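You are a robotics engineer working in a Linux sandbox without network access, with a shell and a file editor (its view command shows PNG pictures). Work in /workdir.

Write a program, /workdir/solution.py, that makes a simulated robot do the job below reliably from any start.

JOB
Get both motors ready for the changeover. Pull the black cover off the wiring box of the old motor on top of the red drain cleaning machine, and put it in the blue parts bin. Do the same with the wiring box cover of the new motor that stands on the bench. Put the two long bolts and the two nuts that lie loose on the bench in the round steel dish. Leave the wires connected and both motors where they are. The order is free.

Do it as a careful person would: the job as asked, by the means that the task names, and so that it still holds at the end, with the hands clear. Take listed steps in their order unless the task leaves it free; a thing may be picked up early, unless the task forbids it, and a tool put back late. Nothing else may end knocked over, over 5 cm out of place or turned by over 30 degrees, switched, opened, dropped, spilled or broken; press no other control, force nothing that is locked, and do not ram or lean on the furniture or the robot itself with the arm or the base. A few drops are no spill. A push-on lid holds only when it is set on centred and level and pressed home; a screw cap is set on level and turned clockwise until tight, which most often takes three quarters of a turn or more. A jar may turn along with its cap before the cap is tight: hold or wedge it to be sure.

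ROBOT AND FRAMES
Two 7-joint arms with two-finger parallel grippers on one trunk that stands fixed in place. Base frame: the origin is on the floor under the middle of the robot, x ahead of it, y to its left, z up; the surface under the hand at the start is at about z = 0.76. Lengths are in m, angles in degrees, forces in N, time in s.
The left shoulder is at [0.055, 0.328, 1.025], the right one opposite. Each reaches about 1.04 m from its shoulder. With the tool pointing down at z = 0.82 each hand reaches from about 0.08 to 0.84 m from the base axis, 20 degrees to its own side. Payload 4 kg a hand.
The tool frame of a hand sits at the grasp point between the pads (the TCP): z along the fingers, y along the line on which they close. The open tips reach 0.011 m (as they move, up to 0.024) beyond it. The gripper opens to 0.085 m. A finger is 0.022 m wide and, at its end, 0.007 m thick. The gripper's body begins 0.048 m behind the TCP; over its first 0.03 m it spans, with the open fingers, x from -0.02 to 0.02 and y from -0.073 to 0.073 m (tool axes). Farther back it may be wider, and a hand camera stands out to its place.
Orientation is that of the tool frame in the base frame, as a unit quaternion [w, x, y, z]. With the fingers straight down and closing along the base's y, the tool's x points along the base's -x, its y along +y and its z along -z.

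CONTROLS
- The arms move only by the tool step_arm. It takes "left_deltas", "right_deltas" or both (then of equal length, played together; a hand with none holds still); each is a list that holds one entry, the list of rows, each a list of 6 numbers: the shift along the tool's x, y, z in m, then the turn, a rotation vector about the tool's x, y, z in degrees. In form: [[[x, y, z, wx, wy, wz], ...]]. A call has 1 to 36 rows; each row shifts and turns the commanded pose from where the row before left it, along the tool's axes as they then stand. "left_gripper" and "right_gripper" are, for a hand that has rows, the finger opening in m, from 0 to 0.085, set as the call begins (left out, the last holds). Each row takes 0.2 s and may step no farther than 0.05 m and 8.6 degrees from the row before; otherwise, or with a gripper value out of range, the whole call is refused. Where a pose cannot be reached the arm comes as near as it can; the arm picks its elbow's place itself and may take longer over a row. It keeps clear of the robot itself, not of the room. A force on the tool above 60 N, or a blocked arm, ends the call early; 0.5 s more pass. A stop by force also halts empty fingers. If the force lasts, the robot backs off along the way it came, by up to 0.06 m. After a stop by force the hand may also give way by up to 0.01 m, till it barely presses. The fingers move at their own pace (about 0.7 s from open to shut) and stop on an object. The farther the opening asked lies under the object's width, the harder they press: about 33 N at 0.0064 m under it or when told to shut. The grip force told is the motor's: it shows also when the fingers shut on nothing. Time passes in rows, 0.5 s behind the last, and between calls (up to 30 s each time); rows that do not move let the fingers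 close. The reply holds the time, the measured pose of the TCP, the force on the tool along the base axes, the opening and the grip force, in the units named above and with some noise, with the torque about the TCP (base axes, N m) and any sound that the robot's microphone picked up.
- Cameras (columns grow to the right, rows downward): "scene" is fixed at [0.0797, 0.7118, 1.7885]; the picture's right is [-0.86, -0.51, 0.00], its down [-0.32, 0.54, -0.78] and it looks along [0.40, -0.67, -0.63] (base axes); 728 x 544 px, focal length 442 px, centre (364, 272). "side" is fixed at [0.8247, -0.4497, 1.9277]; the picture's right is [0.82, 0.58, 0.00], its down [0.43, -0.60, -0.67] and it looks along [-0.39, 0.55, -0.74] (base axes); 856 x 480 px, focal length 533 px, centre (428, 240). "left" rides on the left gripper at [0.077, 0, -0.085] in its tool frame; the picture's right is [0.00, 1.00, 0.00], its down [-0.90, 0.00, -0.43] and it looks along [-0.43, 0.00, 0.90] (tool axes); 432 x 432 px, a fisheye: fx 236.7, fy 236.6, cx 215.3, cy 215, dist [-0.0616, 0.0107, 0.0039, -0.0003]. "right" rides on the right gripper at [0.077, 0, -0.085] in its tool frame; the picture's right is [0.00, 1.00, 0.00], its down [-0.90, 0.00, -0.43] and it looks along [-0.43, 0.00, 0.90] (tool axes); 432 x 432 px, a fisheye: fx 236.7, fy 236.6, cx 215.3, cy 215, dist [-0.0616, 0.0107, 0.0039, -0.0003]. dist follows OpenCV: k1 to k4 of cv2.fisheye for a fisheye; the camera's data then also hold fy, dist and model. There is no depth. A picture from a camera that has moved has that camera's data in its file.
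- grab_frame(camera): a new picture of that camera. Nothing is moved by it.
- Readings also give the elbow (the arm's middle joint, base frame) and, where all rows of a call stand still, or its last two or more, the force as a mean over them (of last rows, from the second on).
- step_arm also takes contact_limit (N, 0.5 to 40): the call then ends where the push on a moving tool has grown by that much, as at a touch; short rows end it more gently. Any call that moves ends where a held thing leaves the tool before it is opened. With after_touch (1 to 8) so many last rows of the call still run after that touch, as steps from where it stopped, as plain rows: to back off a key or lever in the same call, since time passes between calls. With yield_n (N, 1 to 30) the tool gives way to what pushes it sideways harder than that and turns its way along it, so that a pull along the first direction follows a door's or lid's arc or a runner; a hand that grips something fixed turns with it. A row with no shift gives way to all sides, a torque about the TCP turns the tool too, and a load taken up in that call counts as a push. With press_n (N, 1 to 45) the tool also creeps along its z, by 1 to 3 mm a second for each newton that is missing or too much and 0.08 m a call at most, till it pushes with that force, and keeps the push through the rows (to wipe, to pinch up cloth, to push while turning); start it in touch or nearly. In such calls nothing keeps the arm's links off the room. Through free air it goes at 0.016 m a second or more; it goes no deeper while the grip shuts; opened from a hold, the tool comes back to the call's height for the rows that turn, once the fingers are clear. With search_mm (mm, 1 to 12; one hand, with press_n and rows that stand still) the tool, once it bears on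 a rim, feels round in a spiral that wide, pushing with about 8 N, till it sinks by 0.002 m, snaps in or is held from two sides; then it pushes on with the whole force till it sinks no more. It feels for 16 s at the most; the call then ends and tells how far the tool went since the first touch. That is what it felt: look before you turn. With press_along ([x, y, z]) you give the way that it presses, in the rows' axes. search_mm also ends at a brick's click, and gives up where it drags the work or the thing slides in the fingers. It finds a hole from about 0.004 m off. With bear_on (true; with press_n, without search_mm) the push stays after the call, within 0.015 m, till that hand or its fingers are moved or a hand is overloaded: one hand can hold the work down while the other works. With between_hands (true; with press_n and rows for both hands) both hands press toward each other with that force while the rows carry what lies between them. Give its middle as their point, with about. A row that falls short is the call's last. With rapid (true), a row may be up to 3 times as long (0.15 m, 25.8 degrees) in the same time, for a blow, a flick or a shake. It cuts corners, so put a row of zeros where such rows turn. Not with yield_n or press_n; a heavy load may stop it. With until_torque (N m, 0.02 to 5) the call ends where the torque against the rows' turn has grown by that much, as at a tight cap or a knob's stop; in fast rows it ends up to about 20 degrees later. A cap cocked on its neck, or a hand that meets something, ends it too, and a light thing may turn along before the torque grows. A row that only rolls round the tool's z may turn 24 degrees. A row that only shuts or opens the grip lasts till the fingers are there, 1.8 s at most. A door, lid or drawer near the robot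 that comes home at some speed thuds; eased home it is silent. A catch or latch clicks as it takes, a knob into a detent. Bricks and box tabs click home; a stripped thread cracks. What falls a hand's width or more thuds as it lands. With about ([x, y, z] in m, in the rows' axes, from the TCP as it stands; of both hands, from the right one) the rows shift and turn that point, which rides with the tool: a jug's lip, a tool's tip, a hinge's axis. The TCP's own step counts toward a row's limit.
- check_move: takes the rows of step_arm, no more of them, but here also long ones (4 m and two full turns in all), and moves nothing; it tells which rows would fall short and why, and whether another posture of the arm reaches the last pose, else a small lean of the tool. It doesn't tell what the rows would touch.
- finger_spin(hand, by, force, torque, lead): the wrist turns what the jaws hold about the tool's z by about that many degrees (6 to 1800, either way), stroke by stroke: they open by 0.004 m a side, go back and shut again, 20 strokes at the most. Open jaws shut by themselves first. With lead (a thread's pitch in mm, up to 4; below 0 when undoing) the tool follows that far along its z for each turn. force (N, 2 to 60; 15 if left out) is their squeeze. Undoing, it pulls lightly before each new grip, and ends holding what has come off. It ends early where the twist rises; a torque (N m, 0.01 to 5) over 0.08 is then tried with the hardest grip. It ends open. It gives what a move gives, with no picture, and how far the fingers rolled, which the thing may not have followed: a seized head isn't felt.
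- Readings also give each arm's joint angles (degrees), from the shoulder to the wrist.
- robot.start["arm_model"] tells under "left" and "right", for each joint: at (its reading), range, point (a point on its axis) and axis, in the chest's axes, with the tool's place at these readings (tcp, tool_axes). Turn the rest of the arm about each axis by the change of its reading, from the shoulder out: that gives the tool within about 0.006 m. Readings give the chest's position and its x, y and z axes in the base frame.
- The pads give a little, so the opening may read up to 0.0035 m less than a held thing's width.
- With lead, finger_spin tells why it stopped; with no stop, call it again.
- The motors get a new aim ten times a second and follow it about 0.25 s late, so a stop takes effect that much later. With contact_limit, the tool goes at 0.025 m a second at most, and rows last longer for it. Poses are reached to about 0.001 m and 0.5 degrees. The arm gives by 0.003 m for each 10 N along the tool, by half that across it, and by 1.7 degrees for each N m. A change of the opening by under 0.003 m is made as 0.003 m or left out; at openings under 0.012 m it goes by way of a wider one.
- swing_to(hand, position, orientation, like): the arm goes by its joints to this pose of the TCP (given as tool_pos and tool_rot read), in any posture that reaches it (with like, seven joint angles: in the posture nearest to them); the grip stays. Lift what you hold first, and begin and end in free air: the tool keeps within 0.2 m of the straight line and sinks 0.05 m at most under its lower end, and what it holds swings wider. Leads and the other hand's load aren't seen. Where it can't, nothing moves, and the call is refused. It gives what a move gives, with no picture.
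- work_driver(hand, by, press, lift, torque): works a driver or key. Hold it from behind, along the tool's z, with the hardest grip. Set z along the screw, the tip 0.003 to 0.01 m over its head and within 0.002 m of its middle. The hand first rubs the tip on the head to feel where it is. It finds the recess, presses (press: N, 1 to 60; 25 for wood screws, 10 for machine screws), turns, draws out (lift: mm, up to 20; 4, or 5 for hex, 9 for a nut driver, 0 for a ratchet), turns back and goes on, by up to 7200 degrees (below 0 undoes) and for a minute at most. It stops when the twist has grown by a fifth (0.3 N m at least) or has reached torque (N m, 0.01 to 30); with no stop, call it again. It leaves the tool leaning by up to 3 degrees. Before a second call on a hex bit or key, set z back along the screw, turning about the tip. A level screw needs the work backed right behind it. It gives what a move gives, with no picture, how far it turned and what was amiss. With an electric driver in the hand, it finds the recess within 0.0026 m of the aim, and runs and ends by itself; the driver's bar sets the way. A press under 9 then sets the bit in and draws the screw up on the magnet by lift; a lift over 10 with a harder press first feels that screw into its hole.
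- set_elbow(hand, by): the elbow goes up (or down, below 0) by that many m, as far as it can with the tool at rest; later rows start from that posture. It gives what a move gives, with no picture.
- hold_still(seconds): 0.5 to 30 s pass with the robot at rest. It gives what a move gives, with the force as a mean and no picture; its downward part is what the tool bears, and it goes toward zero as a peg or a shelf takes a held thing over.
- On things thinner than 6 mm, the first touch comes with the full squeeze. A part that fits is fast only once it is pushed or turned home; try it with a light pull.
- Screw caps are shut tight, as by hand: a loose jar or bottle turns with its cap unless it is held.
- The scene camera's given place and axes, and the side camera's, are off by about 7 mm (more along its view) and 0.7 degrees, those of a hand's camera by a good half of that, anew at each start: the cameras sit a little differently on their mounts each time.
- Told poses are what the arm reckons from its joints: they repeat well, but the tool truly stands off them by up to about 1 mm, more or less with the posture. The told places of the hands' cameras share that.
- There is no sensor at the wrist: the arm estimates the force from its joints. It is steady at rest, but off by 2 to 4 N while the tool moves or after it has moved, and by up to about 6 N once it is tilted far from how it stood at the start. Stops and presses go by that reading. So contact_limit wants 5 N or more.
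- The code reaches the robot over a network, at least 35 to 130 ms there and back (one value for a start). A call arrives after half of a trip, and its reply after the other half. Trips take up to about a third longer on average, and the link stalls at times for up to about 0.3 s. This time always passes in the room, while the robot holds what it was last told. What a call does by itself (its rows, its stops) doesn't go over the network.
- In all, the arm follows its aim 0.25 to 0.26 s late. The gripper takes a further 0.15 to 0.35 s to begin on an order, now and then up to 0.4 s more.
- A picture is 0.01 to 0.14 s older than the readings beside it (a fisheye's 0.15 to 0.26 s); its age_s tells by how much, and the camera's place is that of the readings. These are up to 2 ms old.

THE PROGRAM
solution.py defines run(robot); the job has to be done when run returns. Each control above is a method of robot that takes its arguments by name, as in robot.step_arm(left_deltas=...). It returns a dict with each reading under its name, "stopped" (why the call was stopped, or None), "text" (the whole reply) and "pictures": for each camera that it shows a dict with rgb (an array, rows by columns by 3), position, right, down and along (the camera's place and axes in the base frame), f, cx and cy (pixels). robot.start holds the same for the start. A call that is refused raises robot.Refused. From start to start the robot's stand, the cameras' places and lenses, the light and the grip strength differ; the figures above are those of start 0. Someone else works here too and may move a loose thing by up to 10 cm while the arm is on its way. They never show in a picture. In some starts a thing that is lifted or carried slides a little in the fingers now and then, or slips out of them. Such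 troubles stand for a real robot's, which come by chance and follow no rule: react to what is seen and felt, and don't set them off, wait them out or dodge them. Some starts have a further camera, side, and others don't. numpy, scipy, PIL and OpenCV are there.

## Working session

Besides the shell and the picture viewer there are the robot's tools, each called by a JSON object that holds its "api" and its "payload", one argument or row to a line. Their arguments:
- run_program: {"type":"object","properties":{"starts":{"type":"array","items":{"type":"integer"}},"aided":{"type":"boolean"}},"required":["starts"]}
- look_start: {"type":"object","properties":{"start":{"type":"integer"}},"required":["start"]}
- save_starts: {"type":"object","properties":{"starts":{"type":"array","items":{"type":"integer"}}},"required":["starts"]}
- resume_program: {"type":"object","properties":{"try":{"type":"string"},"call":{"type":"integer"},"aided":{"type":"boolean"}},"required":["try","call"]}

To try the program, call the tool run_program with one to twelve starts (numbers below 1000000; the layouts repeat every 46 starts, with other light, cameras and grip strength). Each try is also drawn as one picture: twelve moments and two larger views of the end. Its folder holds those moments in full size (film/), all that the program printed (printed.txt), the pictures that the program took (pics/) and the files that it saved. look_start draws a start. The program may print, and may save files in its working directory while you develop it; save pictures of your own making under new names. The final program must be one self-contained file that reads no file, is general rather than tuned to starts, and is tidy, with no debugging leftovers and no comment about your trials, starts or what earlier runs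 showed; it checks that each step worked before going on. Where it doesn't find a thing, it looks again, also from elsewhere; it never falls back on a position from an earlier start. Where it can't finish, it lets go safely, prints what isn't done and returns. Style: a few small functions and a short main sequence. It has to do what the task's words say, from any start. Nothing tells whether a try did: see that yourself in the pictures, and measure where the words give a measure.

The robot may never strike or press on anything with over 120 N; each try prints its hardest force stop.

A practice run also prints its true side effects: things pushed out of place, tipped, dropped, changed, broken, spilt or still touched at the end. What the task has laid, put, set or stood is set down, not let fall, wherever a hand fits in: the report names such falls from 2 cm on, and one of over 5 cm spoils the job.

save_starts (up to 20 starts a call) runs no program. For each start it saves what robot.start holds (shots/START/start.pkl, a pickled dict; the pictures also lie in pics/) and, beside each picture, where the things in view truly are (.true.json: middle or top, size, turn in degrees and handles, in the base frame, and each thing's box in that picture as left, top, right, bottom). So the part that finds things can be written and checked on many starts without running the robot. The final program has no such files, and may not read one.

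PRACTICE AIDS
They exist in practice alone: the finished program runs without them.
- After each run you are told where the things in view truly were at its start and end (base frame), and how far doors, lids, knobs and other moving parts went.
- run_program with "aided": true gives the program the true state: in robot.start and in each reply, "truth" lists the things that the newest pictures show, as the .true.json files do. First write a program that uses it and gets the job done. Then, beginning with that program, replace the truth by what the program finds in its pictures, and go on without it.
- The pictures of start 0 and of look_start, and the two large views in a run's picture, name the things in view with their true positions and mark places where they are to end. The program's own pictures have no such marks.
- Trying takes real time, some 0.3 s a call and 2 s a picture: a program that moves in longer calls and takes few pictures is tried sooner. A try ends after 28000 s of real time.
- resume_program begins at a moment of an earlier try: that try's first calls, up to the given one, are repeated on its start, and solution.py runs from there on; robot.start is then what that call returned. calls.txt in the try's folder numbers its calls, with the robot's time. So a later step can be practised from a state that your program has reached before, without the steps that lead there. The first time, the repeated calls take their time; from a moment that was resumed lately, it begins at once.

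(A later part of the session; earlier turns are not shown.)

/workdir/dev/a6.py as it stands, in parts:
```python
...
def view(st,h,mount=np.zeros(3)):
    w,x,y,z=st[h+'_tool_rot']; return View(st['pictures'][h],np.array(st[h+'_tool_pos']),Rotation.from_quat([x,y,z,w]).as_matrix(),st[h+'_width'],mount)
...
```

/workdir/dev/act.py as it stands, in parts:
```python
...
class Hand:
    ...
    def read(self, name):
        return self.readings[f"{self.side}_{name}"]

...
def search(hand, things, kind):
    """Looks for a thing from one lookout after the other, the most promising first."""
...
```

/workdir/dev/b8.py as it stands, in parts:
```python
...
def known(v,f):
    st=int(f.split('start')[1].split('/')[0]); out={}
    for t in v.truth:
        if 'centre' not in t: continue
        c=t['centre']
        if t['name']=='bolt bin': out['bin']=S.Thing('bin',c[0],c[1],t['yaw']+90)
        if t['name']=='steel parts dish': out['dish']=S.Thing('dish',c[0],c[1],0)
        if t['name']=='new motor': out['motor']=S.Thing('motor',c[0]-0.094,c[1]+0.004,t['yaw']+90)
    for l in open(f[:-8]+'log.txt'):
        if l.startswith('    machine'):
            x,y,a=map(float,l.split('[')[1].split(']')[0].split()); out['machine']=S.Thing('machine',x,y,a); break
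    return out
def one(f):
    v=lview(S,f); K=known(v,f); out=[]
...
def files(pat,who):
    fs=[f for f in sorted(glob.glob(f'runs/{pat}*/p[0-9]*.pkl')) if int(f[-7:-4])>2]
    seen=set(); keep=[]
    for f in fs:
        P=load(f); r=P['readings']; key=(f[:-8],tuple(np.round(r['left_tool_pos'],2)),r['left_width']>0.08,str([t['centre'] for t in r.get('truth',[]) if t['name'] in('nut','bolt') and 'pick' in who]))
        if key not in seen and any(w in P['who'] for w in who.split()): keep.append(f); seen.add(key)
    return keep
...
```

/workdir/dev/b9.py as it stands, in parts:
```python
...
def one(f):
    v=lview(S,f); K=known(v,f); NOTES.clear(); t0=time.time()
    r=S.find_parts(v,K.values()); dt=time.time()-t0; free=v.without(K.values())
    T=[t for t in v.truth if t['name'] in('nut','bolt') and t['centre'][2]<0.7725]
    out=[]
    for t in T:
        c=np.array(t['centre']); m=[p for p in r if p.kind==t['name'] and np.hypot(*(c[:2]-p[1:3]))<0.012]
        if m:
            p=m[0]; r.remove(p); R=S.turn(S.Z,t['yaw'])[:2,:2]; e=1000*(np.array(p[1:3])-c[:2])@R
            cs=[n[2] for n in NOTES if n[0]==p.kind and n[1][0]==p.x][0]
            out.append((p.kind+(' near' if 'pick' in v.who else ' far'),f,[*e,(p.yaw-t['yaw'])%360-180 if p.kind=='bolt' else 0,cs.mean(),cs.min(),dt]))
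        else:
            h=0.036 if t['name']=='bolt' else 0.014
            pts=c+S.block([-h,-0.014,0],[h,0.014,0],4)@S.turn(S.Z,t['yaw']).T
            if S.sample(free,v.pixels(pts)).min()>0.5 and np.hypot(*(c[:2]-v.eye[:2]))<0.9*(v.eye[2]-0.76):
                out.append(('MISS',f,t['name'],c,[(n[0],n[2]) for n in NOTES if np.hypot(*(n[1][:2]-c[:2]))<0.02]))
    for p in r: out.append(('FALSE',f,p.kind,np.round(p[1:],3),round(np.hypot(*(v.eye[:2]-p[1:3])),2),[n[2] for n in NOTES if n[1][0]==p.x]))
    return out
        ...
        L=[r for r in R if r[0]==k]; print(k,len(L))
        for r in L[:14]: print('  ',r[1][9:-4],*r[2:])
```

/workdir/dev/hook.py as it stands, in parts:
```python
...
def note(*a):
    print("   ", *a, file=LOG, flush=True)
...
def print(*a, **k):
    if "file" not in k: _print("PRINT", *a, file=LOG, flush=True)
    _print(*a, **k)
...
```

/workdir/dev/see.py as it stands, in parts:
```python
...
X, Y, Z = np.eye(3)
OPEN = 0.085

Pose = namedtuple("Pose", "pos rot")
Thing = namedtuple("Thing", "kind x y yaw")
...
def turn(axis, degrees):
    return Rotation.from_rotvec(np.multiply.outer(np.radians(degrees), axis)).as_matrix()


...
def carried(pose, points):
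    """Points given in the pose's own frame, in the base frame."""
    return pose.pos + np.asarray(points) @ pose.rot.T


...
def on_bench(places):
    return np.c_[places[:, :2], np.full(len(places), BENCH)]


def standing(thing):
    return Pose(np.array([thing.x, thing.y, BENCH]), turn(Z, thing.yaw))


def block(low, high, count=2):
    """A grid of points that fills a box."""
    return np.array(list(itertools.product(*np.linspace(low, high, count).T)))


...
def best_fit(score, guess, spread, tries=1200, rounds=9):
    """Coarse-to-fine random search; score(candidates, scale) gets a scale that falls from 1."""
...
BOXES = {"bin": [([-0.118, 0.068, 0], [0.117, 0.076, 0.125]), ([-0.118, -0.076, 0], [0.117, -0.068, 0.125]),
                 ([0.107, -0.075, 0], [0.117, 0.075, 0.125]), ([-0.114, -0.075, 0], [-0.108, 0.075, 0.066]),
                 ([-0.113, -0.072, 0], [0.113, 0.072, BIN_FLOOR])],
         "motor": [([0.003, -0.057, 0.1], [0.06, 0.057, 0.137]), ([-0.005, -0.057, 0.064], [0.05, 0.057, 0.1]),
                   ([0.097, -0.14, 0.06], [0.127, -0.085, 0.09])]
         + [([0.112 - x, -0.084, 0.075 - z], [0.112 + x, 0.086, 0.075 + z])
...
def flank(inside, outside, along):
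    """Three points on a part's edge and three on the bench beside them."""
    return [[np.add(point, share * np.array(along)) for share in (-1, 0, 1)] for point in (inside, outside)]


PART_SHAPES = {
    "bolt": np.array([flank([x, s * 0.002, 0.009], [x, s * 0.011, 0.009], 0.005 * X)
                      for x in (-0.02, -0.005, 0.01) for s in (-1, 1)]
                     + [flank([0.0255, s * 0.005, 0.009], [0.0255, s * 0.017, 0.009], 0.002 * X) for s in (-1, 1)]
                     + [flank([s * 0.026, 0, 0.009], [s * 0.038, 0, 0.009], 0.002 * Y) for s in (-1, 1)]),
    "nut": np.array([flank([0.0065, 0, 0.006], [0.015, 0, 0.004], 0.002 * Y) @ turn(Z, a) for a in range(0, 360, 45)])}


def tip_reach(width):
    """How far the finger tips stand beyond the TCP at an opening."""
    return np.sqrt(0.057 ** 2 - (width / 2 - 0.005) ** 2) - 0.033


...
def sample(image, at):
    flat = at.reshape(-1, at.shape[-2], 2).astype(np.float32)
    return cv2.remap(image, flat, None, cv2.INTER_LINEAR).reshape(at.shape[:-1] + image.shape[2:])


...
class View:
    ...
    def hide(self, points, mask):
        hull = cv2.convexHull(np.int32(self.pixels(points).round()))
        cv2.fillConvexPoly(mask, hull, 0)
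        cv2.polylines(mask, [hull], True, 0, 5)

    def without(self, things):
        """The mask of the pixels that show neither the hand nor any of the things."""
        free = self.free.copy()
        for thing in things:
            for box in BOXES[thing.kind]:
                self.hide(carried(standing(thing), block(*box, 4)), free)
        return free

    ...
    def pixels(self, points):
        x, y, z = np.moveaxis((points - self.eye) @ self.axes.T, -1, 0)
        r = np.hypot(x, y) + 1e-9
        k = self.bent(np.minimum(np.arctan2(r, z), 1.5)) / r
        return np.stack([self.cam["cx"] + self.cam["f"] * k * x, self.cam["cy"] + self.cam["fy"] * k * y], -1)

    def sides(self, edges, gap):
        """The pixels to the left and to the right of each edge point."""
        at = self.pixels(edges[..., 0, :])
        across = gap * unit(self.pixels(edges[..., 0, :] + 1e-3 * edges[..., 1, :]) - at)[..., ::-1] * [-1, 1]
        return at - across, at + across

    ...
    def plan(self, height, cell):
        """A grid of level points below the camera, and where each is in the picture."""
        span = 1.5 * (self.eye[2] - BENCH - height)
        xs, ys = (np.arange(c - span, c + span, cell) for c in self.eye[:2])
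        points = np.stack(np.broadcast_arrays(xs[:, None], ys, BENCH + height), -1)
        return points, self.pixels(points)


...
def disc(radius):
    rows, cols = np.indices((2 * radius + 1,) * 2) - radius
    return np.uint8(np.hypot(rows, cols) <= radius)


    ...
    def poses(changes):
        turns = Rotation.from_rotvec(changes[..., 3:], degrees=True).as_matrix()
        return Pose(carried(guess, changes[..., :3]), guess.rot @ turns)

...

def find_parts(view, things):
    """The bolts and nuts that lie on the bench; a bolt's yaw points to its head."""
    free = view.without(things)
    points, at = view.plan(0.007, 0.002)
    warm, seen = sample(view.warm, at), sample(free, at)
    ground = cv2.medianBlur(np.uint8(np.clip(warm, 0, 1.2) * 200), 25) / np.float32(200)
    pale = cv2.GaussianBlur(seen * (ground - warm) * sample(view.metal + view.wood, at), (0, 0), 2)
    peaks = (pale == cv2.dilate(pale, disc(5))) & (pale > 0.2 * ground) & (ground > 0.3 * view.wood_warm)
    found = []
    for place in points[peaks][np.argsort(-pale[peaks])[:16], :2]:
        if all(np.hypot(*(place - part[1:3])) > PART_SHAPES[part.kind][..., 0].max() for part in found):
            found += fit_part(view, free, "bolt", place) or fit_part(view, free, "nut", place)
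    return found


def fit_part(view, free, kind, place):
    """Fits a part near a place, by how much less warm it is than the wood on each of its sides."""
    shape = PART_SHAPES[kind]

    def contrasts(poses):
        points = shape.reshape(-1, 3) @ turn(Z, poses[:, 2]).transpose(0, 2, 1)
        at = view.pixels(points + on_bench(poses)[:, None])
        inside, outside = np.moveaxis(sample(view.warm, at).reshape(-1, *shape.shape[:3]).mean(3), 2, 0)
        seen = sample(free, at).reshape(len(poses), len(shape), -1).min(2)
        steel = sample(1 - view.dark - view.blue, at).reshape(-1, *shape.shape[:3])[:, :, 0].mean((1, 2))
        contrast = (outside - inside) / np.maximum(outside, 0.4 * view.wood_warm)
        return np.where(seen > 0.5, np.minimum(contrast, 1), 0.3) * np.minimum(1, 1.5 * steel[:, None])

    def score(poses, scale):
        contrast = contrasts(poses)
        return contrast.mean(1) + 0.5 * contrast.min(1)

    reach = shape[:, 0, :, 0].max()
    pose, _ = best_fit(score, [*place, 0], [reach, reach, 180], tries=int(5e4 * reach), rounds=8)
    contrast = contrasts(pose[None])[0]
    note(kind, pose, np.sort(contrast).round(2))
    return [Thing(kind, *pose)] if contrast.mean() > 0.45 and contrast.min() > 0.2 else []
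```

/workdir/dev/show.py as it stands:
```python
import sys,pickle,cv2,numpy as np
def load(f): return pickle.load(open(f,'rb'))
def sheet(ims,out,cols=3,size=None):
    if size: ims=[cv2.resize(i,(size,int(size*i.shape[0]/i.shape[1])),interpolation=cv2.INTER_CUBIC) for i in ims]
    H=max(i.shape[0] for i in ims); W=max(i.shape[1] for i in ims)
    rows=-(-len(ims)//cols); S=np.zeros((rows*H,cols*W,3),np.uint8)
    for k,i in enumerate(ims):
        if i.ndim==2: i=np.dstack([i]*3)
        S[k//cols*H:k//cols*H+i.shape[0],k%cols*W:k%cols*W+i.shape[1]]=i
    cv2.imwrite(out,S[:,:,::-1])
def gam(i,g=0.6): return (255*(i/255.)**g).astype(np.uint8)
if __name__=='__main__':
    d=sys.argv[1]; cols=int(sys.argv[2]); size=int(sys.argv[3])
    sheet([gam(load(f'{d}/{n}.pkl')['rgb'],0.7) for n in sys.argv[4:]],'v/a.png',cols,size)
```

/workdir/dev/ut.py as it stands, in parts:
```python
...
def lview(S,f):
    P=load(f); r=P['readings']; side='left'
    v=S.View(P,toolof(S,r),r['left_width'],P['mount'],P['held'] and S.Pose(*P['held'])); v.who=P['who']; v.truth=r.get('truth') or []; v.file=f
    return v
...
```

```bash
cd /workdir && python3 - <<'E'
s=open('dev/see.py').read()
a=s.index('def find_parts')
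new='''def find_parts(view, things):
    """The bolts and nuts that lie on the bench; a bolt's yaw points to its head."""
    free = view.without(things) * (view.sight[..., 2] < -0.62)
    points, at = view.plan(0.007, 0.002)
    warm = sample(view.warm, at)
    ground = cv2.medianBlur(np.uint8(np.clip(warm, 0, 1.2) * 200), 25) / np.float32(200)
    pale = cv2.GaussianBlur((ground - warm) * sample(free * (1 - view.dark - view.blue), at), (0, 0), 2)
    peaks = (pale == cv2.dilate(pale, disc(5))) & (pale > 0.2 * ground) & (ground > 0.3 * view.wood_warm)
    found = []
    for place in points[peaks][np.argsort(-pale[peaks])[:20], :2]:
        if all(np.hypot(*(place - part[1:3])) > PART_SHAPES[part.kind][..., 0].max() for part in found):
            found += fit_part(view, free, "bolt", place) or fit_part(view, free, "nut", place)
    return found


def fit_part(view, free, kind, place):
    """Fits a part near a place, by how much less warm it is than the wood on each of its sides."""
    shape = PART_SHAPES[kind]

    def contrasts(poses):
        points = shape.reshape(-1, 3) @ turn(Z, poses[:, 2]).transpose(0, 2, 1)
        at = view.pixels(points + on_bench(poses)[:, None])
        warm, seen, steel = (np.moveaxis(sample(image, at).reshape(-1, *shape.shape[:3]).mean(3), 2, 0)
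                             for image in (view.warm, free, 1 - view.dark - view.blue))
        contrast = np.minimum((warm[1] - warm[0]) / np.maximum(warm[1], 0.4 * view.wood_warm), 1)
        contrast *= np.minimum(1, 1.5 * steel[0].mean(1, keepdims=True))
        return np.sort(np.where(seen.min(0) > 0.9, contrast, 0))

    def score(poses, scale):
        contrast = contrasts(poses)
        return contrast.mean(1) + 0.5 * contrast[:, 1]

    reach = shape[:, 0, :, 0].max()
    pose, _ = best_fit(score, [*place, 0], [reach, reach, 180], tries=int(5e4 * reach), rounds=8)
    contrast = contrasts(pose[None])[0]
    note(kind, pose, contrast.round(2))
    return [Thing(kind, *pose)] if contrast.mean() > 0.45 and contrast[1] > 0.25 else []
'''
s=s[:a]+new
open('dev/see.py','w').write(s)
s=open('dev/b8.py').read()
s=s.replace("""    for l in open(f[:-8]+'log.txt'):""","""    for l in open(f[:-8]+'log.txt'):
        if 'LOOK p001' in l:
            import re
            m=re.search(r'new cover \\[([-\\d.]+), ([-\\d.]+)',l)
            if m and 'motor' not in out: out['motor']=S.Thing('motor',float(m.group(1)),float(m.group(2)),0)""")
open('dev/b8.py','w').write(s)
E
time python3 dev/b9.py 01
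```

```text
nut far 40 mean [1.02 0.67 0.   0.82 0.74 0.47] std [1.09 1.63 0.   0.12 0.19 0.21] min [-1.76 -2.52  0.    0.56  0.    0.09] max [2.95 4.68 0.   1.   1.   0.9 ]
nut near 16 mean [ 0.08 -0.82  0.    0.95  0.82  0.2 ] std [0.82 1.   0.   0.07 0.26 0.08] min [-1.4  -3.14  0.    0.78  0.    0.07] max [1.36 0.55 0.   1.   1.   0.31]
bolt far 67 mean [1.34 0.34 1.48 0.75 0.37 0.34] std [2.49 1.22 1.56 0.09 0.2  0.16] min [-2.34 -2.11 -1.93  0.57  0.    0.07] max [9.62 2.75 5.52 0.94 0.76 0.74]
bolt near 28 mean [-2.99 -0.13 14.66  0.86  0.33  0.18] std [ 1.64  0.85 45.43  0.07  0.3   0.09] min [-6.19 -1.94 -1.72  0.69 -0.42  0.05] max [  1.14   1.3  178.76   0.96   0.83   0.42]
MISS 1
   start2/p015 nut [0.58  0.04  0.764] []
FALSE 157
   start0/p005 nut [ 0.218  0.04  -3.752] 0.21 [array([0.15, 0.35, 0.36, 0.73, 0.8 , 0.88, 0.93, 0.95], dtype=float32)]
   start0/p005 bolt [  0.221  -0.083 -91.399] 0.21 [array([-0.02,  0.32,  0.32,  0.37,  0.4 ,  0.63,  0.65,  0.78,  0.81,  0.89], dtype=float32)]
   start0/p006 bolt [  0.604  -0.538 -89.747] 0.36 [array([0.15, 0.28, 0.34, 0.54, 0.62, 0.81, 0.82, 0.87, 0.87, 0.87], dtype=float32)]
   start0/p006 bolt [  0.844  -0.349 174.045] 0.44 [array([0.11, 0.55, 0.58, 0.58, 0.62, 0.64, 0.65, 0.65, 0.69, 0.69], dtype=float32)]
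   start0/p006 bolt [  0.825  -0.347 170.912] 0.42 [array([0.07, 0.55, 0.55, 0.57, 0.64, 0.64, 0.64, 0.65, 0.69, 0.69], dtype=float32)]
   start0/p006 bolt [ 0.301 -0.565 85.796] 0.35 [array([0.12, 0.46, 0.46, 0.47, 0.47, 0.54, 0.55, 0.66, 0.79, 0.84], dtype=float32)]
   start0/p006 bolt [  0.302  -0.653 -89.718] 0.44 [array([-0.03,  0.32,  0.32,  0.5 ,  0.53,  0.56,  0.56,  0.58,  0.61,  0.63], dtype=float32)]
   start0/p006 bolt [  0.22  -0.2  -88.95] 0.2 [array([0.06, 0.56, 0.56, 0.57, 0.61, 0.62, 0.63, 0.66, 0.68, 0.83], dtype=float32)]
   start0/p006 bolt [  0.22   -0.199 -89.084] 0.2 [array([0.06, 0.56, 0.56, 0.57, 0.61, 0.62, 0.64, 0.66, 0.68, 0.83], dtype=float32)]
   start0/p010 bolt [  0.221  -0.08  -90.993] 0.21 [array([0.01, 0.41, 0.42, 0.42, 0.43, 0.6 , 0.66, 0.8 , 0.94, 0.95], dtype=float32)]
   start0/p010 nut [  0.218   0.037 -40.094] 0.21 [array([0.16, 0.47, 0.47, 0.59, 0.72, 0.78, 0.94, 0.94], dtype=float32)]
   start0/p010 bolt [  0.221  -0.08  -90.876] 0.21 [array([0.  , 0.41, 0.41, 0.43, 0.43, 0.6 , 0.67, 0.8 , 0.94, 0.95], dtype=float32)]
   start0/p016 bolt [ 0.22   0.035 90.971] 0.2 [array([0.  , 0.37, 0.37, 0.44, 0.47, 0.65, 0.69, 0.7 , 0.76, 0.83], dtype=float32)]
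   start0/p016 bolt [  0.22   -0.077 -91.544] 0.21 [array([0.02, 0.44, 0.45, 0.56, 0.59, 0.59, 0.6 , 0.76, 0.77, 0.86], dtype=float32)]
real	0m21.806s
user	0m41.160s
sys	0m0.375s
```

```bash
cd /workdir && cat > dev/c5.py <<'E'
from b8 import *
# mean top-down picture of bolts and nuts about their true pose
acc={}
for f in files('01','survey pick'):
    v=lview(S,f); K=known(v,f); free=v.without(K.values())
    for t in v.truth:
        if t['name'] in('nut','bolt') and t['centre'][2]<0.7725:
            c=np.array(t['centre']); R=S.turn(S.Z,t['yaw'])
            g=np.stack(np.meshgrid(np.arange(-0.05,0.0501,0.00025),np.arange(-0.025,0.0251,0.00025)),-1)
            pts=np.dstack([g,np.full(g.shape[:2],0.769-c[2] if t['name']=='bolt' else 0.002)])@R.T+c
            at=v.pixels(pts)
            if S.sample(free,at).min()>0.5 and np.hypot(*(c[:2]-v.eye[:2]))<0.2:
                acc.setdefault((t['name'],'pick' in v.who),[]).append((S.sample(v.cam['rgb'],at),np.dstack([np.uint8(np.clip(S.sample(v.warm,at)/v.wood_warm,0,1.2)*200)]*3)))
ims=[]
for k,L in acc.items():
    print(k,len(L))
    for j in np.linspace(0,len(L)-1,4).astype(int): ims.append(np.vstack(L[j]))
sheet(ims,'v/a.png',4)
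E
python3 dev/c5.py
```

```text
('bolt', False) 43
('nut', False) 15
('bolt', True) 18
('nut', True) 13
```

View /workdir/v/a.png

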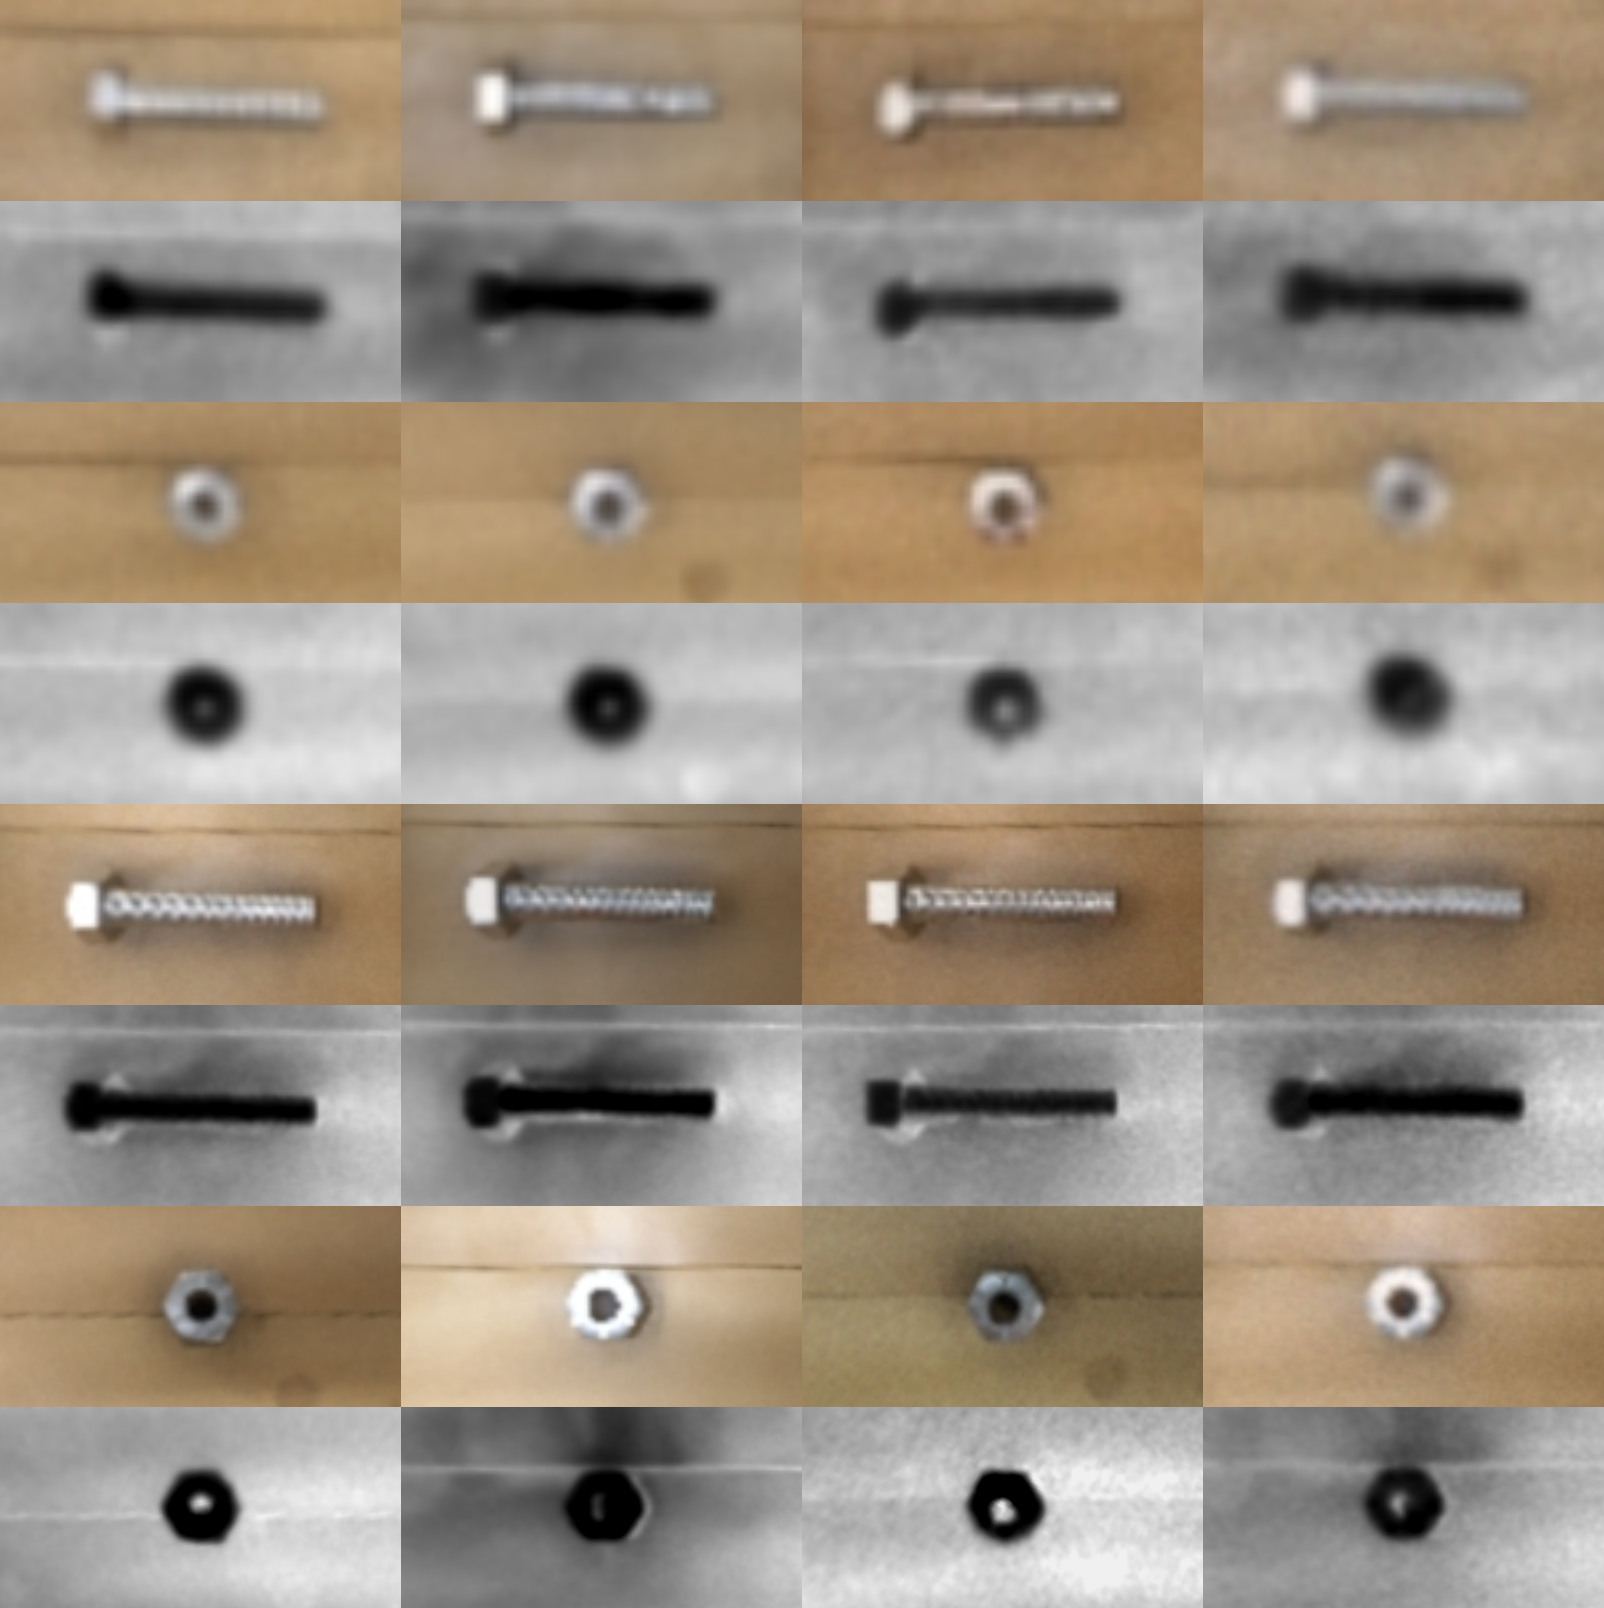

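```bash
cd /workdir && python3 - <<'E'
s=open('dev/see.py').read()
a=s.index('PART_SHAPES = {'); b=s.index('def tip_reach')
s=s[:a]+'''PART_SHAPES = {
    "bolt": np.array([flank([x, s * 0.0015, 0.009], [x, s * 0.011, 0.009], 0.005 * X)
                      for x in (-0.02, -0.007, 0.007, 0.02) for s in (-1, 1)]
                     + [flank([s * 0.025, 0, 0.009], [s * 0.037, 0, 0.009], 0.0015 * Y) for s in (-1, 1)]),
    "nut": np.array([flank([0.006, 0, 0.006], [0.014, 0, 0.004], 0.002 * Y) @ turn(Z, a) for a in range(0, 360, 45)])}


'''+s[b:]
a=s.index('def find_parts')
new='''def find_parts(view, things):
    """The bolts and nuts that lie on the bench."""
    free = view.without(things)
    points, at = view.plan(0.007, 0.002)
    warm = sample(view.warm, at)
    ground = cv2.medianBlur(np.uint8(np.clip(warm, 0, 1.2) * 200), 25) / np.float32(200)
    pale = cv2.GaussianBlur((ground - warm) * sample(free * (1 - view.dark - view.blue), at), (0, 0), 2)
    peaks = (pale == cv2.dilate(pale, disc(5))) & (pale > 0.2 * ground) & (ground > 0.3 * view.wood_warm)
    found = []
    for place in points[peaks][np.argsort(-pale[peaks])[:24], :2]:
        if all(np.hypot(*(place - part[1:3])) > PART_SHAPES[part.kind][..., 0].max() for part in found):
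            found += fit_part(view, free, "bolt", place) or fit_part(view, free, "nut", place)
    return found


def fit_part(view, free, kind, place):
    """Fits a part near a place, by how much less warm it is than the wood on each of its open sides."""
    shape = PART_SHAPES[kind]
    layers = np.dstack([view.warm, 1 - view.dark - view.blue, free, view.free - free])

    def contrasts(poses):
        points = shape.reshape(-1, 3) @ turn(Z, poses[:, 2]).transpose(0, 2, 1)
        values = sample(layers, view.pixels(points + on_bench(poses)[:, None]))
        (warm, ground), (steel, lit), (seen, bare), (_, hidden) = \\
            values.reshape(-1, *shape.shape[:3], 4).mean(3).transpose(3, 2, 0, 1)
        contrast = np.minimum((ground * np.minimum(1, 2 * lit) - warm) / np.maximum(ground, 0.4 * view.wood_warm), 1)
        return np.where(hidden > 0.3, 0.3, contrast * bare) * seen * np.minimum(1, 1.5 * steel.mean(1, keepdims=True))

    def score(poses, scale):
        contrast = contrasts(poses)
        return contrast.mean(1) + 0.5 * contrast.min(1)

    reach = shape[:, 0, :, 0].max()
    pose, _ = best_fit(score, [*place, 0], [reach, reach, 180], tries=int(5e4 * reach), rounds=8)
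    contrast = contrasts(pose[None])[0]
    note(kind, pose, contrast.round(2))
    return [Thing(kind, *pose)] if contrast.mean() > 0.45 and contrast.min() > 0.25 else []
'''
s=s[:a]+new
open('dev/see.py','w').write(s)
s=open('dev/b9.py').read()
s=s.replace("(p.yaw-t['yaw'])%360-180 if","(p.yaw-t['yaw']+90)%180-90 if")
s=s.replace("for r in L[:14]","for r in L[::max(1,len(L)//20)]")
open('dev/b9.py','w').write(s)
E
time python3 dev/b9.py 01
```

```text
nut far 40 mean [1.06 0.63 0.   0.84 0.79 0.54] std [1.15 1.64 0.   0.12 0.16 0.27] min [-1.89 -2.99  0.    0.59  0.47  0.08] max [3.67 4.57 0.   1.   1.   1.2 ]
nut near 16 mean [ 0.05 -0.49  0.    0.96  0.88  0.18] std [0.74 1.28 0.   0.05 0.18 0.08] min [-1.6  -2.73  0.    0.8   0.3   0.06] max [1.04 2.11 0.   1.   1.   0.35]
bolt far 62 mean [0.61 0.45 1.03 0.86 0.78 0.39] std [2.11 1.17 1.15 0.09 0.13 0.2 ] min [-3.26 -1.94 -1.33  0.67  0.28  0.07] max [5.59 2.55 4.06 1.   0.99 0.88]
bolt near 28 mean [-2.19  0.18  2.35  0.98  0.96  0.19] std [2.76 0.94 2.03 0.05 0.07 0.11] min [-8.01 -1.8  -3.16  0.79  0.73  0.05] max [2.34 1.83 6.33 1.   1.   0.46]
MISS 1
   start2/p015 nut [0.58  0.04  0.764] []
FALSE 143
   start0/p006 bolt [ 0.303 -0.708 83.102] 0.49 [array([0.61, 0.54, 0.7 , 0.69, 0.57, 0.67, 0.42, 0.61, 0.4 , 0.27], dtype=float32)]
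   start0/p047 nut [  0.301  -0.723 198.506] 0.5 [array([0.49, 0.52, 0.47, 0.6 , 0.48, 0.51, 0.54, 0.45], dtype=float32)]
   start1/p006 bolt [  0.347  -0.599 -97.351] 0.37 [array([0.64, 0.39, 0.7 , 0.63, 0.84, 0.86, 0.64, 0.72, 0.28, 0.54], dtype=float32)]
   start1/p009 bolt [ 0.918 -0.255  2.631] 0.55 [array([0.54, 0.59, 0.58, 0.61, 0.53, 0.56, 0.42, 0.3 , 0.27, 0.3 ], dtype=float32)]
   start1/p015 nut [  0.381   0.131 -65.054] 0.15 [array([0.7 , 0.63, 0.38, 0.41, 0.66, 0.85, 0.42, 0.37], dtype=float32)]
   start1/p018 nut [  0.705  -0.625 211.999] 0.48 [array([0.66, 0.71, 0.73, 0.7 , 0.57, 0.38, 0.4 , 0.63], dtype=float32)]
   start1/p027 bolt [  0.879  -0.251 -17.064] 0.51 [array([0.35, 0.57, 0.56, 0.55, 0.62, 0.62, 0.53, 0.51, 0.46, 0.28], dtype=float32)]
   start1/p030 bolt [  0.348  -0.541 -95.576] 0.31 [array([0.71, 0.49, 0.69, 0.64, 0.62, 0.69, 0.5 , 0.68, 0.65, 0.32], dtype=float32)]
   start2/p014 nut [   0.538    0.067 -129.647] 0.14 [array([0.61, 0.69, 0.3 , 0.36, 0.79, 0.7 , 0.37, 0.3 ], dtype=float32)]
   start2/p023 bolt [  0.401  -0.592 -84.048] 0.36 [array([0.54, 0.75, 0.68, 0.75, 0.74, 0.63, 0.68, 0.43, 0.65, 0.28], dtype=float32)]
   start3/p006 nut [  0.713  -0.728 115.872] 0.57 [array([0.78, 0.72, 0.51, 0.37, 0.37, 0.72, 0.75, 0.81], dtype=float32)]
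   start6/p005 bolt [   0.876   -0.248 -195.801] 0.51 [array([0.72, 0.65, 0.74, 0.74, 0.7 , 0.7 , 0.65, 0.39, 0.32, 0.67], dtype=float32)]
   start6/p006 bolt [  0.35   -0.541 -94.986] 0.31 [array([0.77, 0.57, 0.73, 0.71, 0.62, 0.75, 0.49, 0.75, 0.69, 0.26], dtype=float32)]
   start6/p009 nut [  0.382   0.104 -67.773] 0.12 [array([1.  , 0.86, 0.41, 0.31, 0.49, 0.9 , 0.36, 0.32], dtype=float32)]
   start6/p012 nut [ 0.462  0.122 23.497] 0.14 [array([0.46, 0.39, 0.91, 0.89, 0.38, 0.39, 0.64, 0.65], dtype=float32)]
   start6/p018 bolt [  0.349  -0.597 -96.058] 0.37 [array([0.78, 0.54, 0.8 , 0.72, 0.85, 0.92, 0.71, 0.88, 0.36, 0.63], dtype=float32)]
   start6/p021 nut [   0.657   -0.462 -238.716] 0.51 [array([0.37, 0.42, 1.  , 0.87, 0.59, 0.63, 0.35, 0.35], dtype=float32)]
   start6/p024 bolt [  0.35   -0.537 -95.153] 0.31 [array([0.83, 0.63, 0.81, 0.72, 0.71, 0.78, 0.62, 0.79, 0.78, 0.35], dtype=float32)]
   start6/p030 bolt [  0.896  -0.254 178.901] 0.48 [array([0.71, 0.76, 0.75, 0.79, 0.78, 0.77, 0.76, 0.76, 0.35, 0.47], dtype=float32)]
   start7/p006 bolt [  0.398  -0.646 -83.288] 0.41 [array([0.51, 0.66, 0.62, 0.63, 0.69, 0.64, 0.74, 0.65, 0.27, 0.62], dtype=float32)]
   start7/p031 bolt [  0.4    -0.516 -98.613] 0.5 [array([0.43, 0.56, 0.43, 0.78, 0.65, 0.76, 0.47, 0.46, 0.49, 0.43], dtype=float32)]
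real	0m26.211s
user	0m50.052s
sys	0m0.526s
```

```bash
cd /workdir && sed -i 's/np.where(hidden > 0.3, 0.3, contrast \* bare)/np.where(hidden > 0.3, 0.45, contrast * bare)/; s/if contrast.mean() > 0.45 and contrast.min() > 0.25 else/if contrast.mean() > 0.55 and contrast.min() > 0.4 else/' dev/see.py && sed -i 's/::max(1,len(L)\/\/20)/::max(1,len(L)\/\/30)/' dev/b9.py && time python3 dev/b9.py 01
```

```text
nut far 40 mean [1.06 0.63 0.   0.84 0.79 0.57] std [1.15 1.64 0.   0.12 0.16 0.3 ] min [-1.89 -2.99  0.    0.59  0.47  0.08] max [3.67 4.57 0.   1.   1.   1.26]
nut near 16 mean [ 0.05 -0.49  0.    0.96  0.89  0.18] std [0.74 1.28 0.   0.05 0.16 0.08] min [-1.6  -2.75  0.    0.8   0.45  0.06] max [1.04 2.11 0.   1.   1.   0.37]
bolt far 61 mean [0.53 0.44 1.   0.86 0.79 0.38] std [2.03 1.19 1.12 0.09 0.11 0.2 ] min [-3.26 -2.06 -1.33  0.67  0.48  0.07] max [5.6  2.55 4.06 1.   0.99 0.91]
bolt near 28 mean [-2.49  0.07  2.62  0.98  0.96  0.19] std [2.93 0.89 1.8  0.05 0.07 0.11] min [-8.33 -1.8   0.53  0.79  0.73  0.05] max [2.34 1.61 6.33 1.   1.   0.43]
MISS 1
   start2/p015 nut [0.58  0.04  0.764] []
FALSE 43
   start1/p006 nut [  0.347  -0.611 155.941] 0.38 [array([0.64, 0.73, 0.73, 0.57, 0.57, 0.57, 0.57, 0.61], dtype=float32)]
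   start1/p006 nut [ 0.448 -0.354 31.275] 0.12 [array([0.45, 0.71, 0.75, 0.78, 0.73, 0.94, 0.45, 0.45], dtype=float32)]
   start1/p006 nut [  0.57   -0.354 149.252] 0.19 [array([0.45, 0.45, 0.45, 0.78, 0.64, 0.68, 0.67, 0.69], dtype=float32)]
   start1/p009 nut [ 0.461  0.14  21.273] 0.16 [array([0.42, 0.43, 0.6 , 0.7 , 0.42, 0.49, 0.83, 0.64], dtype=float32)]
   start1/p018 nut [  0.347  -0.612 -66.065] 0.38 [array([0.61, 0.54, 0.51, 0.52, 0.7 , 0.65, 0.51, 0.52], dtype=float32)]
   start1/p018 nut [   0.448   -0.353 -106.426] 0.12 [array([0.73, 0.72, 0.99, 0.45, 0.45, 0.45, 0.72, 0.74], dtype=float32)]
   start1/p018 nut [  0.57   -0.355 -74.575] 0.19 [array([0.64, 0.64, 0.58, 0.45, 0.45, 0.45, 0.79, 0.62], dtype=float32)]
   start1/p024 nut [  0.347  -0.613 112.25 ] 0.38 [array([0.66, 0.68, 0.53, 0.52, 0.63, 0.57, 0.52, 0.57], dtype=float32)]
   start1/p024 nut [ 0.447 -0.355 -1.36 ] 0.12 [array([0.79, 0.74, 0.69, 0.56, 0.76, 0.45, 0.45, 0.45], dtype=float32)]
   start1/p024 nut [   0.57    -0.355 -121.298] 0.19 [array([0.76, 0.69, 0.45, 0.43, 0.45, 0.82, 0.69, 0.75], dtype=float32)]
   start1/p024 nut [  0.704  -0.626 -56.2  ] 0.48 [array([0.41, 0.56, 0.55, 0.59, 0.72, 0.73, 0.57, 0.41], dtype=float32)]
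   start1/p030 nut [  0.346  -0.614 -23.046] 0.38 [array([0.53, 0.61, 0.53, 0.52, 0.57, 0.68, 0.65, 0.53], dtype=float32)]
   start1/p030 nut [  0.448  -0.354 -13.786] 0.12 [array([0.63, 0.64, 0.67, 0.67, 0.9 , 0.45, 0.45, 0.45], dtype=float32)]
   start1/p030 nut [  0.57   -0.354 101.737] 0.19 [array([0.45, 0.45, 0.81, 0.72, 0.78, 0.73, 0.71, 0.45], dtype=float32)]
   start2/p006 nut [ 0.4   -0.662 69.174] 0.43 [array([0.65, 0.55, 0.54, 0.65, 0.6 , 0.54, 0.54, 0.64], dtype=float32)]
   start2/p009 bolt [ 0.43   0.071 91.463] 0.08 [array([0.95, 0.92, 0.97, 0.99, 1.  , 1.  , 0.96, 0.96, 0.94, 0.92], dtype=float32)]
   start2/p023 nut [   0.4     -0.662 -153.766] 0.43 [array([0.54, 0.54, 0.66, 0.66, 0.57, 0.54, 0.63, 0.56], dtype=float32)]
   start3/p006 nut [ 0.35  -0.72  67.706] 0.49 [array([0.72, 0.59, 0.6 , 0.68, 0.64, 0.6 , 0.6 , 0.72], dtype=float32)]
   start3/p006 nut [  0.451  -0.505 211.963] 0.27 [array([0.71, 1.  , 0.45, 0.44, 0.45, 0.45, 0.45, 0.56], dtype=float32)]
   start3/p043 nut [ 0.35  -0.719 65.378] 0.49 [array([0.71, 0.58, 0.58, 0.65, 0.59, 0.57, 0.57, 0.67], dtype=float32)]
   start6/p005 bolt [   0.892   -0.25  -179.253] 0.53 [array([0.45, 0.59, 0.7 , 0.74, 0.75, 0.75, 0.77, 0.71, 0.45, 0.61], dtype=float32)]
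   start6/p006 nut [   0.348   -0.612 -155.099] 0.38 [array([0.64, 0.64, 0.8 , 0.79, 0.64, 0.64, 0.72, 0.68], dtype=float32)]
   start6/p006 nut [ 0.45  -0.355 88.81 ] 0.12 [array([0.45, 0.45, 0.88, 0.73, 0.74, 0.57, 0.75, 0.45], dtype=float32)]
   start6/p006 nut [ 0.572 -0.356 20.837] 0.19 [array([0.88, 0.6 , 0.56, 0.61, 0.66, 0.45, 0.45, 0.45], dtype=float32)]
   start6/p006 nut [   0.707   -0.625 -108.239] 0.48 [array([0.68, 0.69, 0.76, 0.86, 0.88, 0.84, 0.54, 0.54], dtype=float32)]
   start6/p009 bolt [  0.893  -0.251 179.408] 0.53 [array([0.45, 0.62, 0.67, 0.68, 0.76, 0.74, 0.77, 0.73, 0.45, 0.55], dtype=float32)]
   start6/p010 nut [  0.377   0.13  -61.672] 0.21 [array([1.  , 0.42, 0.41, 0.42, 0.44, 1.  , 0.6 , 0.46], dtype=float32)]
   start6/p015 bolt [ 0.895 -0.25  -1.077] 0.53 [array([0.71, 0.76, 0.75, 0.74, 0.71, 0.57, 0.66, 0.45, 0.45, 0.45], dtype=float32)]
   start6/p015 bolt [ 0.349 -0.463 84.147] 0.45 [array([0.54, 0.64, 0.83, 0.81, 0.73, 0.52, 0.62, 0.6 , 0.52, 0.68], dtype=float32)]
   start6/p018 nut [  0.348  -0.614 112.349] 0.39 [array([0.77, 0.77, 0.55, 0.56, 0.76, 0.64, 0.55, 0.59], dtype=float32)]
   start6/p018 bolt [  0.895  -0.255 167.095] 0.47 [array([0.75, 0.68, 0.78, 0.76, 0.77, 0.81, 0.75, 0.81, 0.42, 0.59], dtype=float32)]
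   start6/p018 nut [  0.448  -0.355 -45.351] 0.12 [array([0.66, 0.64, 0.48, 0.78, 0.45, 0.45, 0.45, 0.82], dtype=float32)]
   start6/p018 nut [  0.706  -0.625 210.256] 0.48 [array([0.8 , 0.82, 0.87, 0.89, 0.77, 0.46, 0.46, 0.87], dtype=float32)]
   start6/p021 bolt [   0.893   -0.249 -179.915] 0.53 [array([0.45, 0.45, 0.54, 0.63, 0.68, 0.74, 0.77, 0.74, 0.45, 0.43], dtype=float32)]
   start6/p024 nut [   0.348   -0.612 -247.57 ] 0.38 [array([0.78, 0.74, 0.57, 0.63, 0.78, 0.7 , 0.57, 0.64], dtype=float32)]
   start6/p024 nut [  0.571  -0.355 110.833] 0.19 [array([0.45, 0.45, 0.93, 0.69, 0.68, 0.76, 0.64, 0.45], dtype=float32)]
   start6/p024 nut [ 0.706 -0.626 -2.271] 0.48 [array([0.49, 0.5 , 0.65, 0.62, 0.65, 0.71, 0.81, 0.82], dtype=float32)]
   start6/p027 bolt [  0.897  -0.251 179.44 ] 0.53 [array([0.45, 0.64, 0.56, 0.7 , 0.71, 0.72, 0.78, 0.72, 0.45, 0.48], dtype=float32)]
   start6/p030 nut [  0.349  -0.615 -60.654] 0.39 [array([0.78, 0.66, 0.58, 0.6 , 0.75, 0.72, 0.59, 0.58], dtype=float32)]
   start6/p030 nut [  0.45   -0.356 -91.377] 0.13 [array([0.64, 0.47, 0.71, 0.45, 0.45, 0.45, 0.71, 0.54], dtype=float32)]
   start6/p030 nut [  0.573  -0.355 -70.924] 0.19 [array([0.6 , 0.75, 0.76, 0.45, 0.43, 0.45, 0.86, 0.62], dtype=float32)]
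   start6/p030 nut [  0.707  -0.625 -61.087] 0.48 [array([0.54, 0.88, 0.87, 0.9 , 0.99, 0.96, 0.97, 0.54], dtype=float32)]
   start7/p023 bolt [ 0.61  -0.54  -3.119] 0.33 [array([0.82, 0.45, 1.  , 0.45, 1.  , 0.45, 1.  , 0.45, 0.69, 0.45], dtype=float32)]
real	0m27.367s
user	0m52.922s
sys	0m0.432s
```

```bash
cd /workdir && python3 - <<'E'
s=open('dev/see.py').read()
s=s.replace('''            for box in BOXES[thing.kind]:
                self.hide(carried(standing(thing), block(*box, 4)), free)''','''            for low, high in np.array(BOXES[thing.kind]):
                margin = min(0.014, high[2] / 9) * (X + Y)
                self.hide(carried(standing(thing), block(low - margin, high + margin, 4)), free)''')
s=s.replace('''    peaks = (pale == cv2.dilate(pale, disc(5))) & (pale > 0.2 * ground) & (ground > 0.3 * view.wood_warm)
''','''    peaks = (pale == cv2.dilate(pale, disc(5))) & (pale > 0.2 * ground) & (ground > 0.3 * view.wood_warm)
    peaks &= np.linalg.norm(points - SHOULDER, axis=2) < REACH
''')
s=s.replace("OPEN = 0.085\n","OPEN = 0.085\nSHOULDER, REACH = np.array([0.055, 0.328, 1.025]), 0.85  # of the left arm, with its fingers down\n")
open('dev/see.py','w').write(s)
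E
time python3 dev/b9.py 01; python3 dev/show.py runs/011_start2 2 700 p015 p009
```

```text
nut far 40 mean [1.06 0.63 0.   0.84 0.79 0.37] std [1.15 1.64 0.   0.12 0.16 0.17] min [-1.89 -2.99  0.    0.59  0.47  0.09] max [3.67 4.57 0.   1.   1.   0.9 ]
nut near 15 mean [ 0.06 -0.6   0.    0.94  0.84  0.18] std [0.72 1.2  0.   0.07 0.19 0.07] min [-1.6  -2.31  0.    0.8   0.45  0.07] max [1.04 2.11 0.   1.   1.   0.32]
bolt far 58 mean [0.36 0.36 0.97 0.86 0.78 0.3 ] std [1.82 1.15 1.11 0.09 0.13 0.17] min [-3.26 -2.02 -1.23  0.67  0.45  0.08] max [5.08 2.58 4.06 1.   0.99 0.9 ]
bolt near 27 mean [-2.12  0.1   2.4   0.96  0.93  0.2 ] std [2.56 0.86 1.93 0.07 0.15 0.11] min [-7.62 -1.67 -1.5   0.72  0.45  0.1 ] max [2.36 1.61 6.33 1.   1.   0.44]
MISS 1
   start2/p015 nut [0.58  0.04  0.764] []
FALSE 4
   start1/p009 nut [ 0.461  0.14  21.273] 0.16 [array([0.42, 0.43, 0.6 , 0.7 , 0.42, 0.49, 0.83, 0.64], dtype=float32)]
   start2/p009 bolt [ 0.43   0.071 91.463] 0.08 [array([0.95, 0.92, 0.97, 0.99, 1.  , 1.  , 0.96, 0.96, 0.94, 0.92], dtype=float32)]
   start6/p010 nut [  0.377   0.13  -61.672] 0.21 [array([1.  , 0.42, 0.41, 0.42, 0.44, 1.  , 0.6 , 0.46], dtype=float32)]
   start6/p010 nut [   0.38     0.104 -186.754] 0.19 [array([0.44, 0.78, 1.  , 0.44, 0.45, 0.56, 1.  , 0.6 ], dtype=float32)]
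real	0m13.188s
user	0m25.362s
sys	0m0.541s
```

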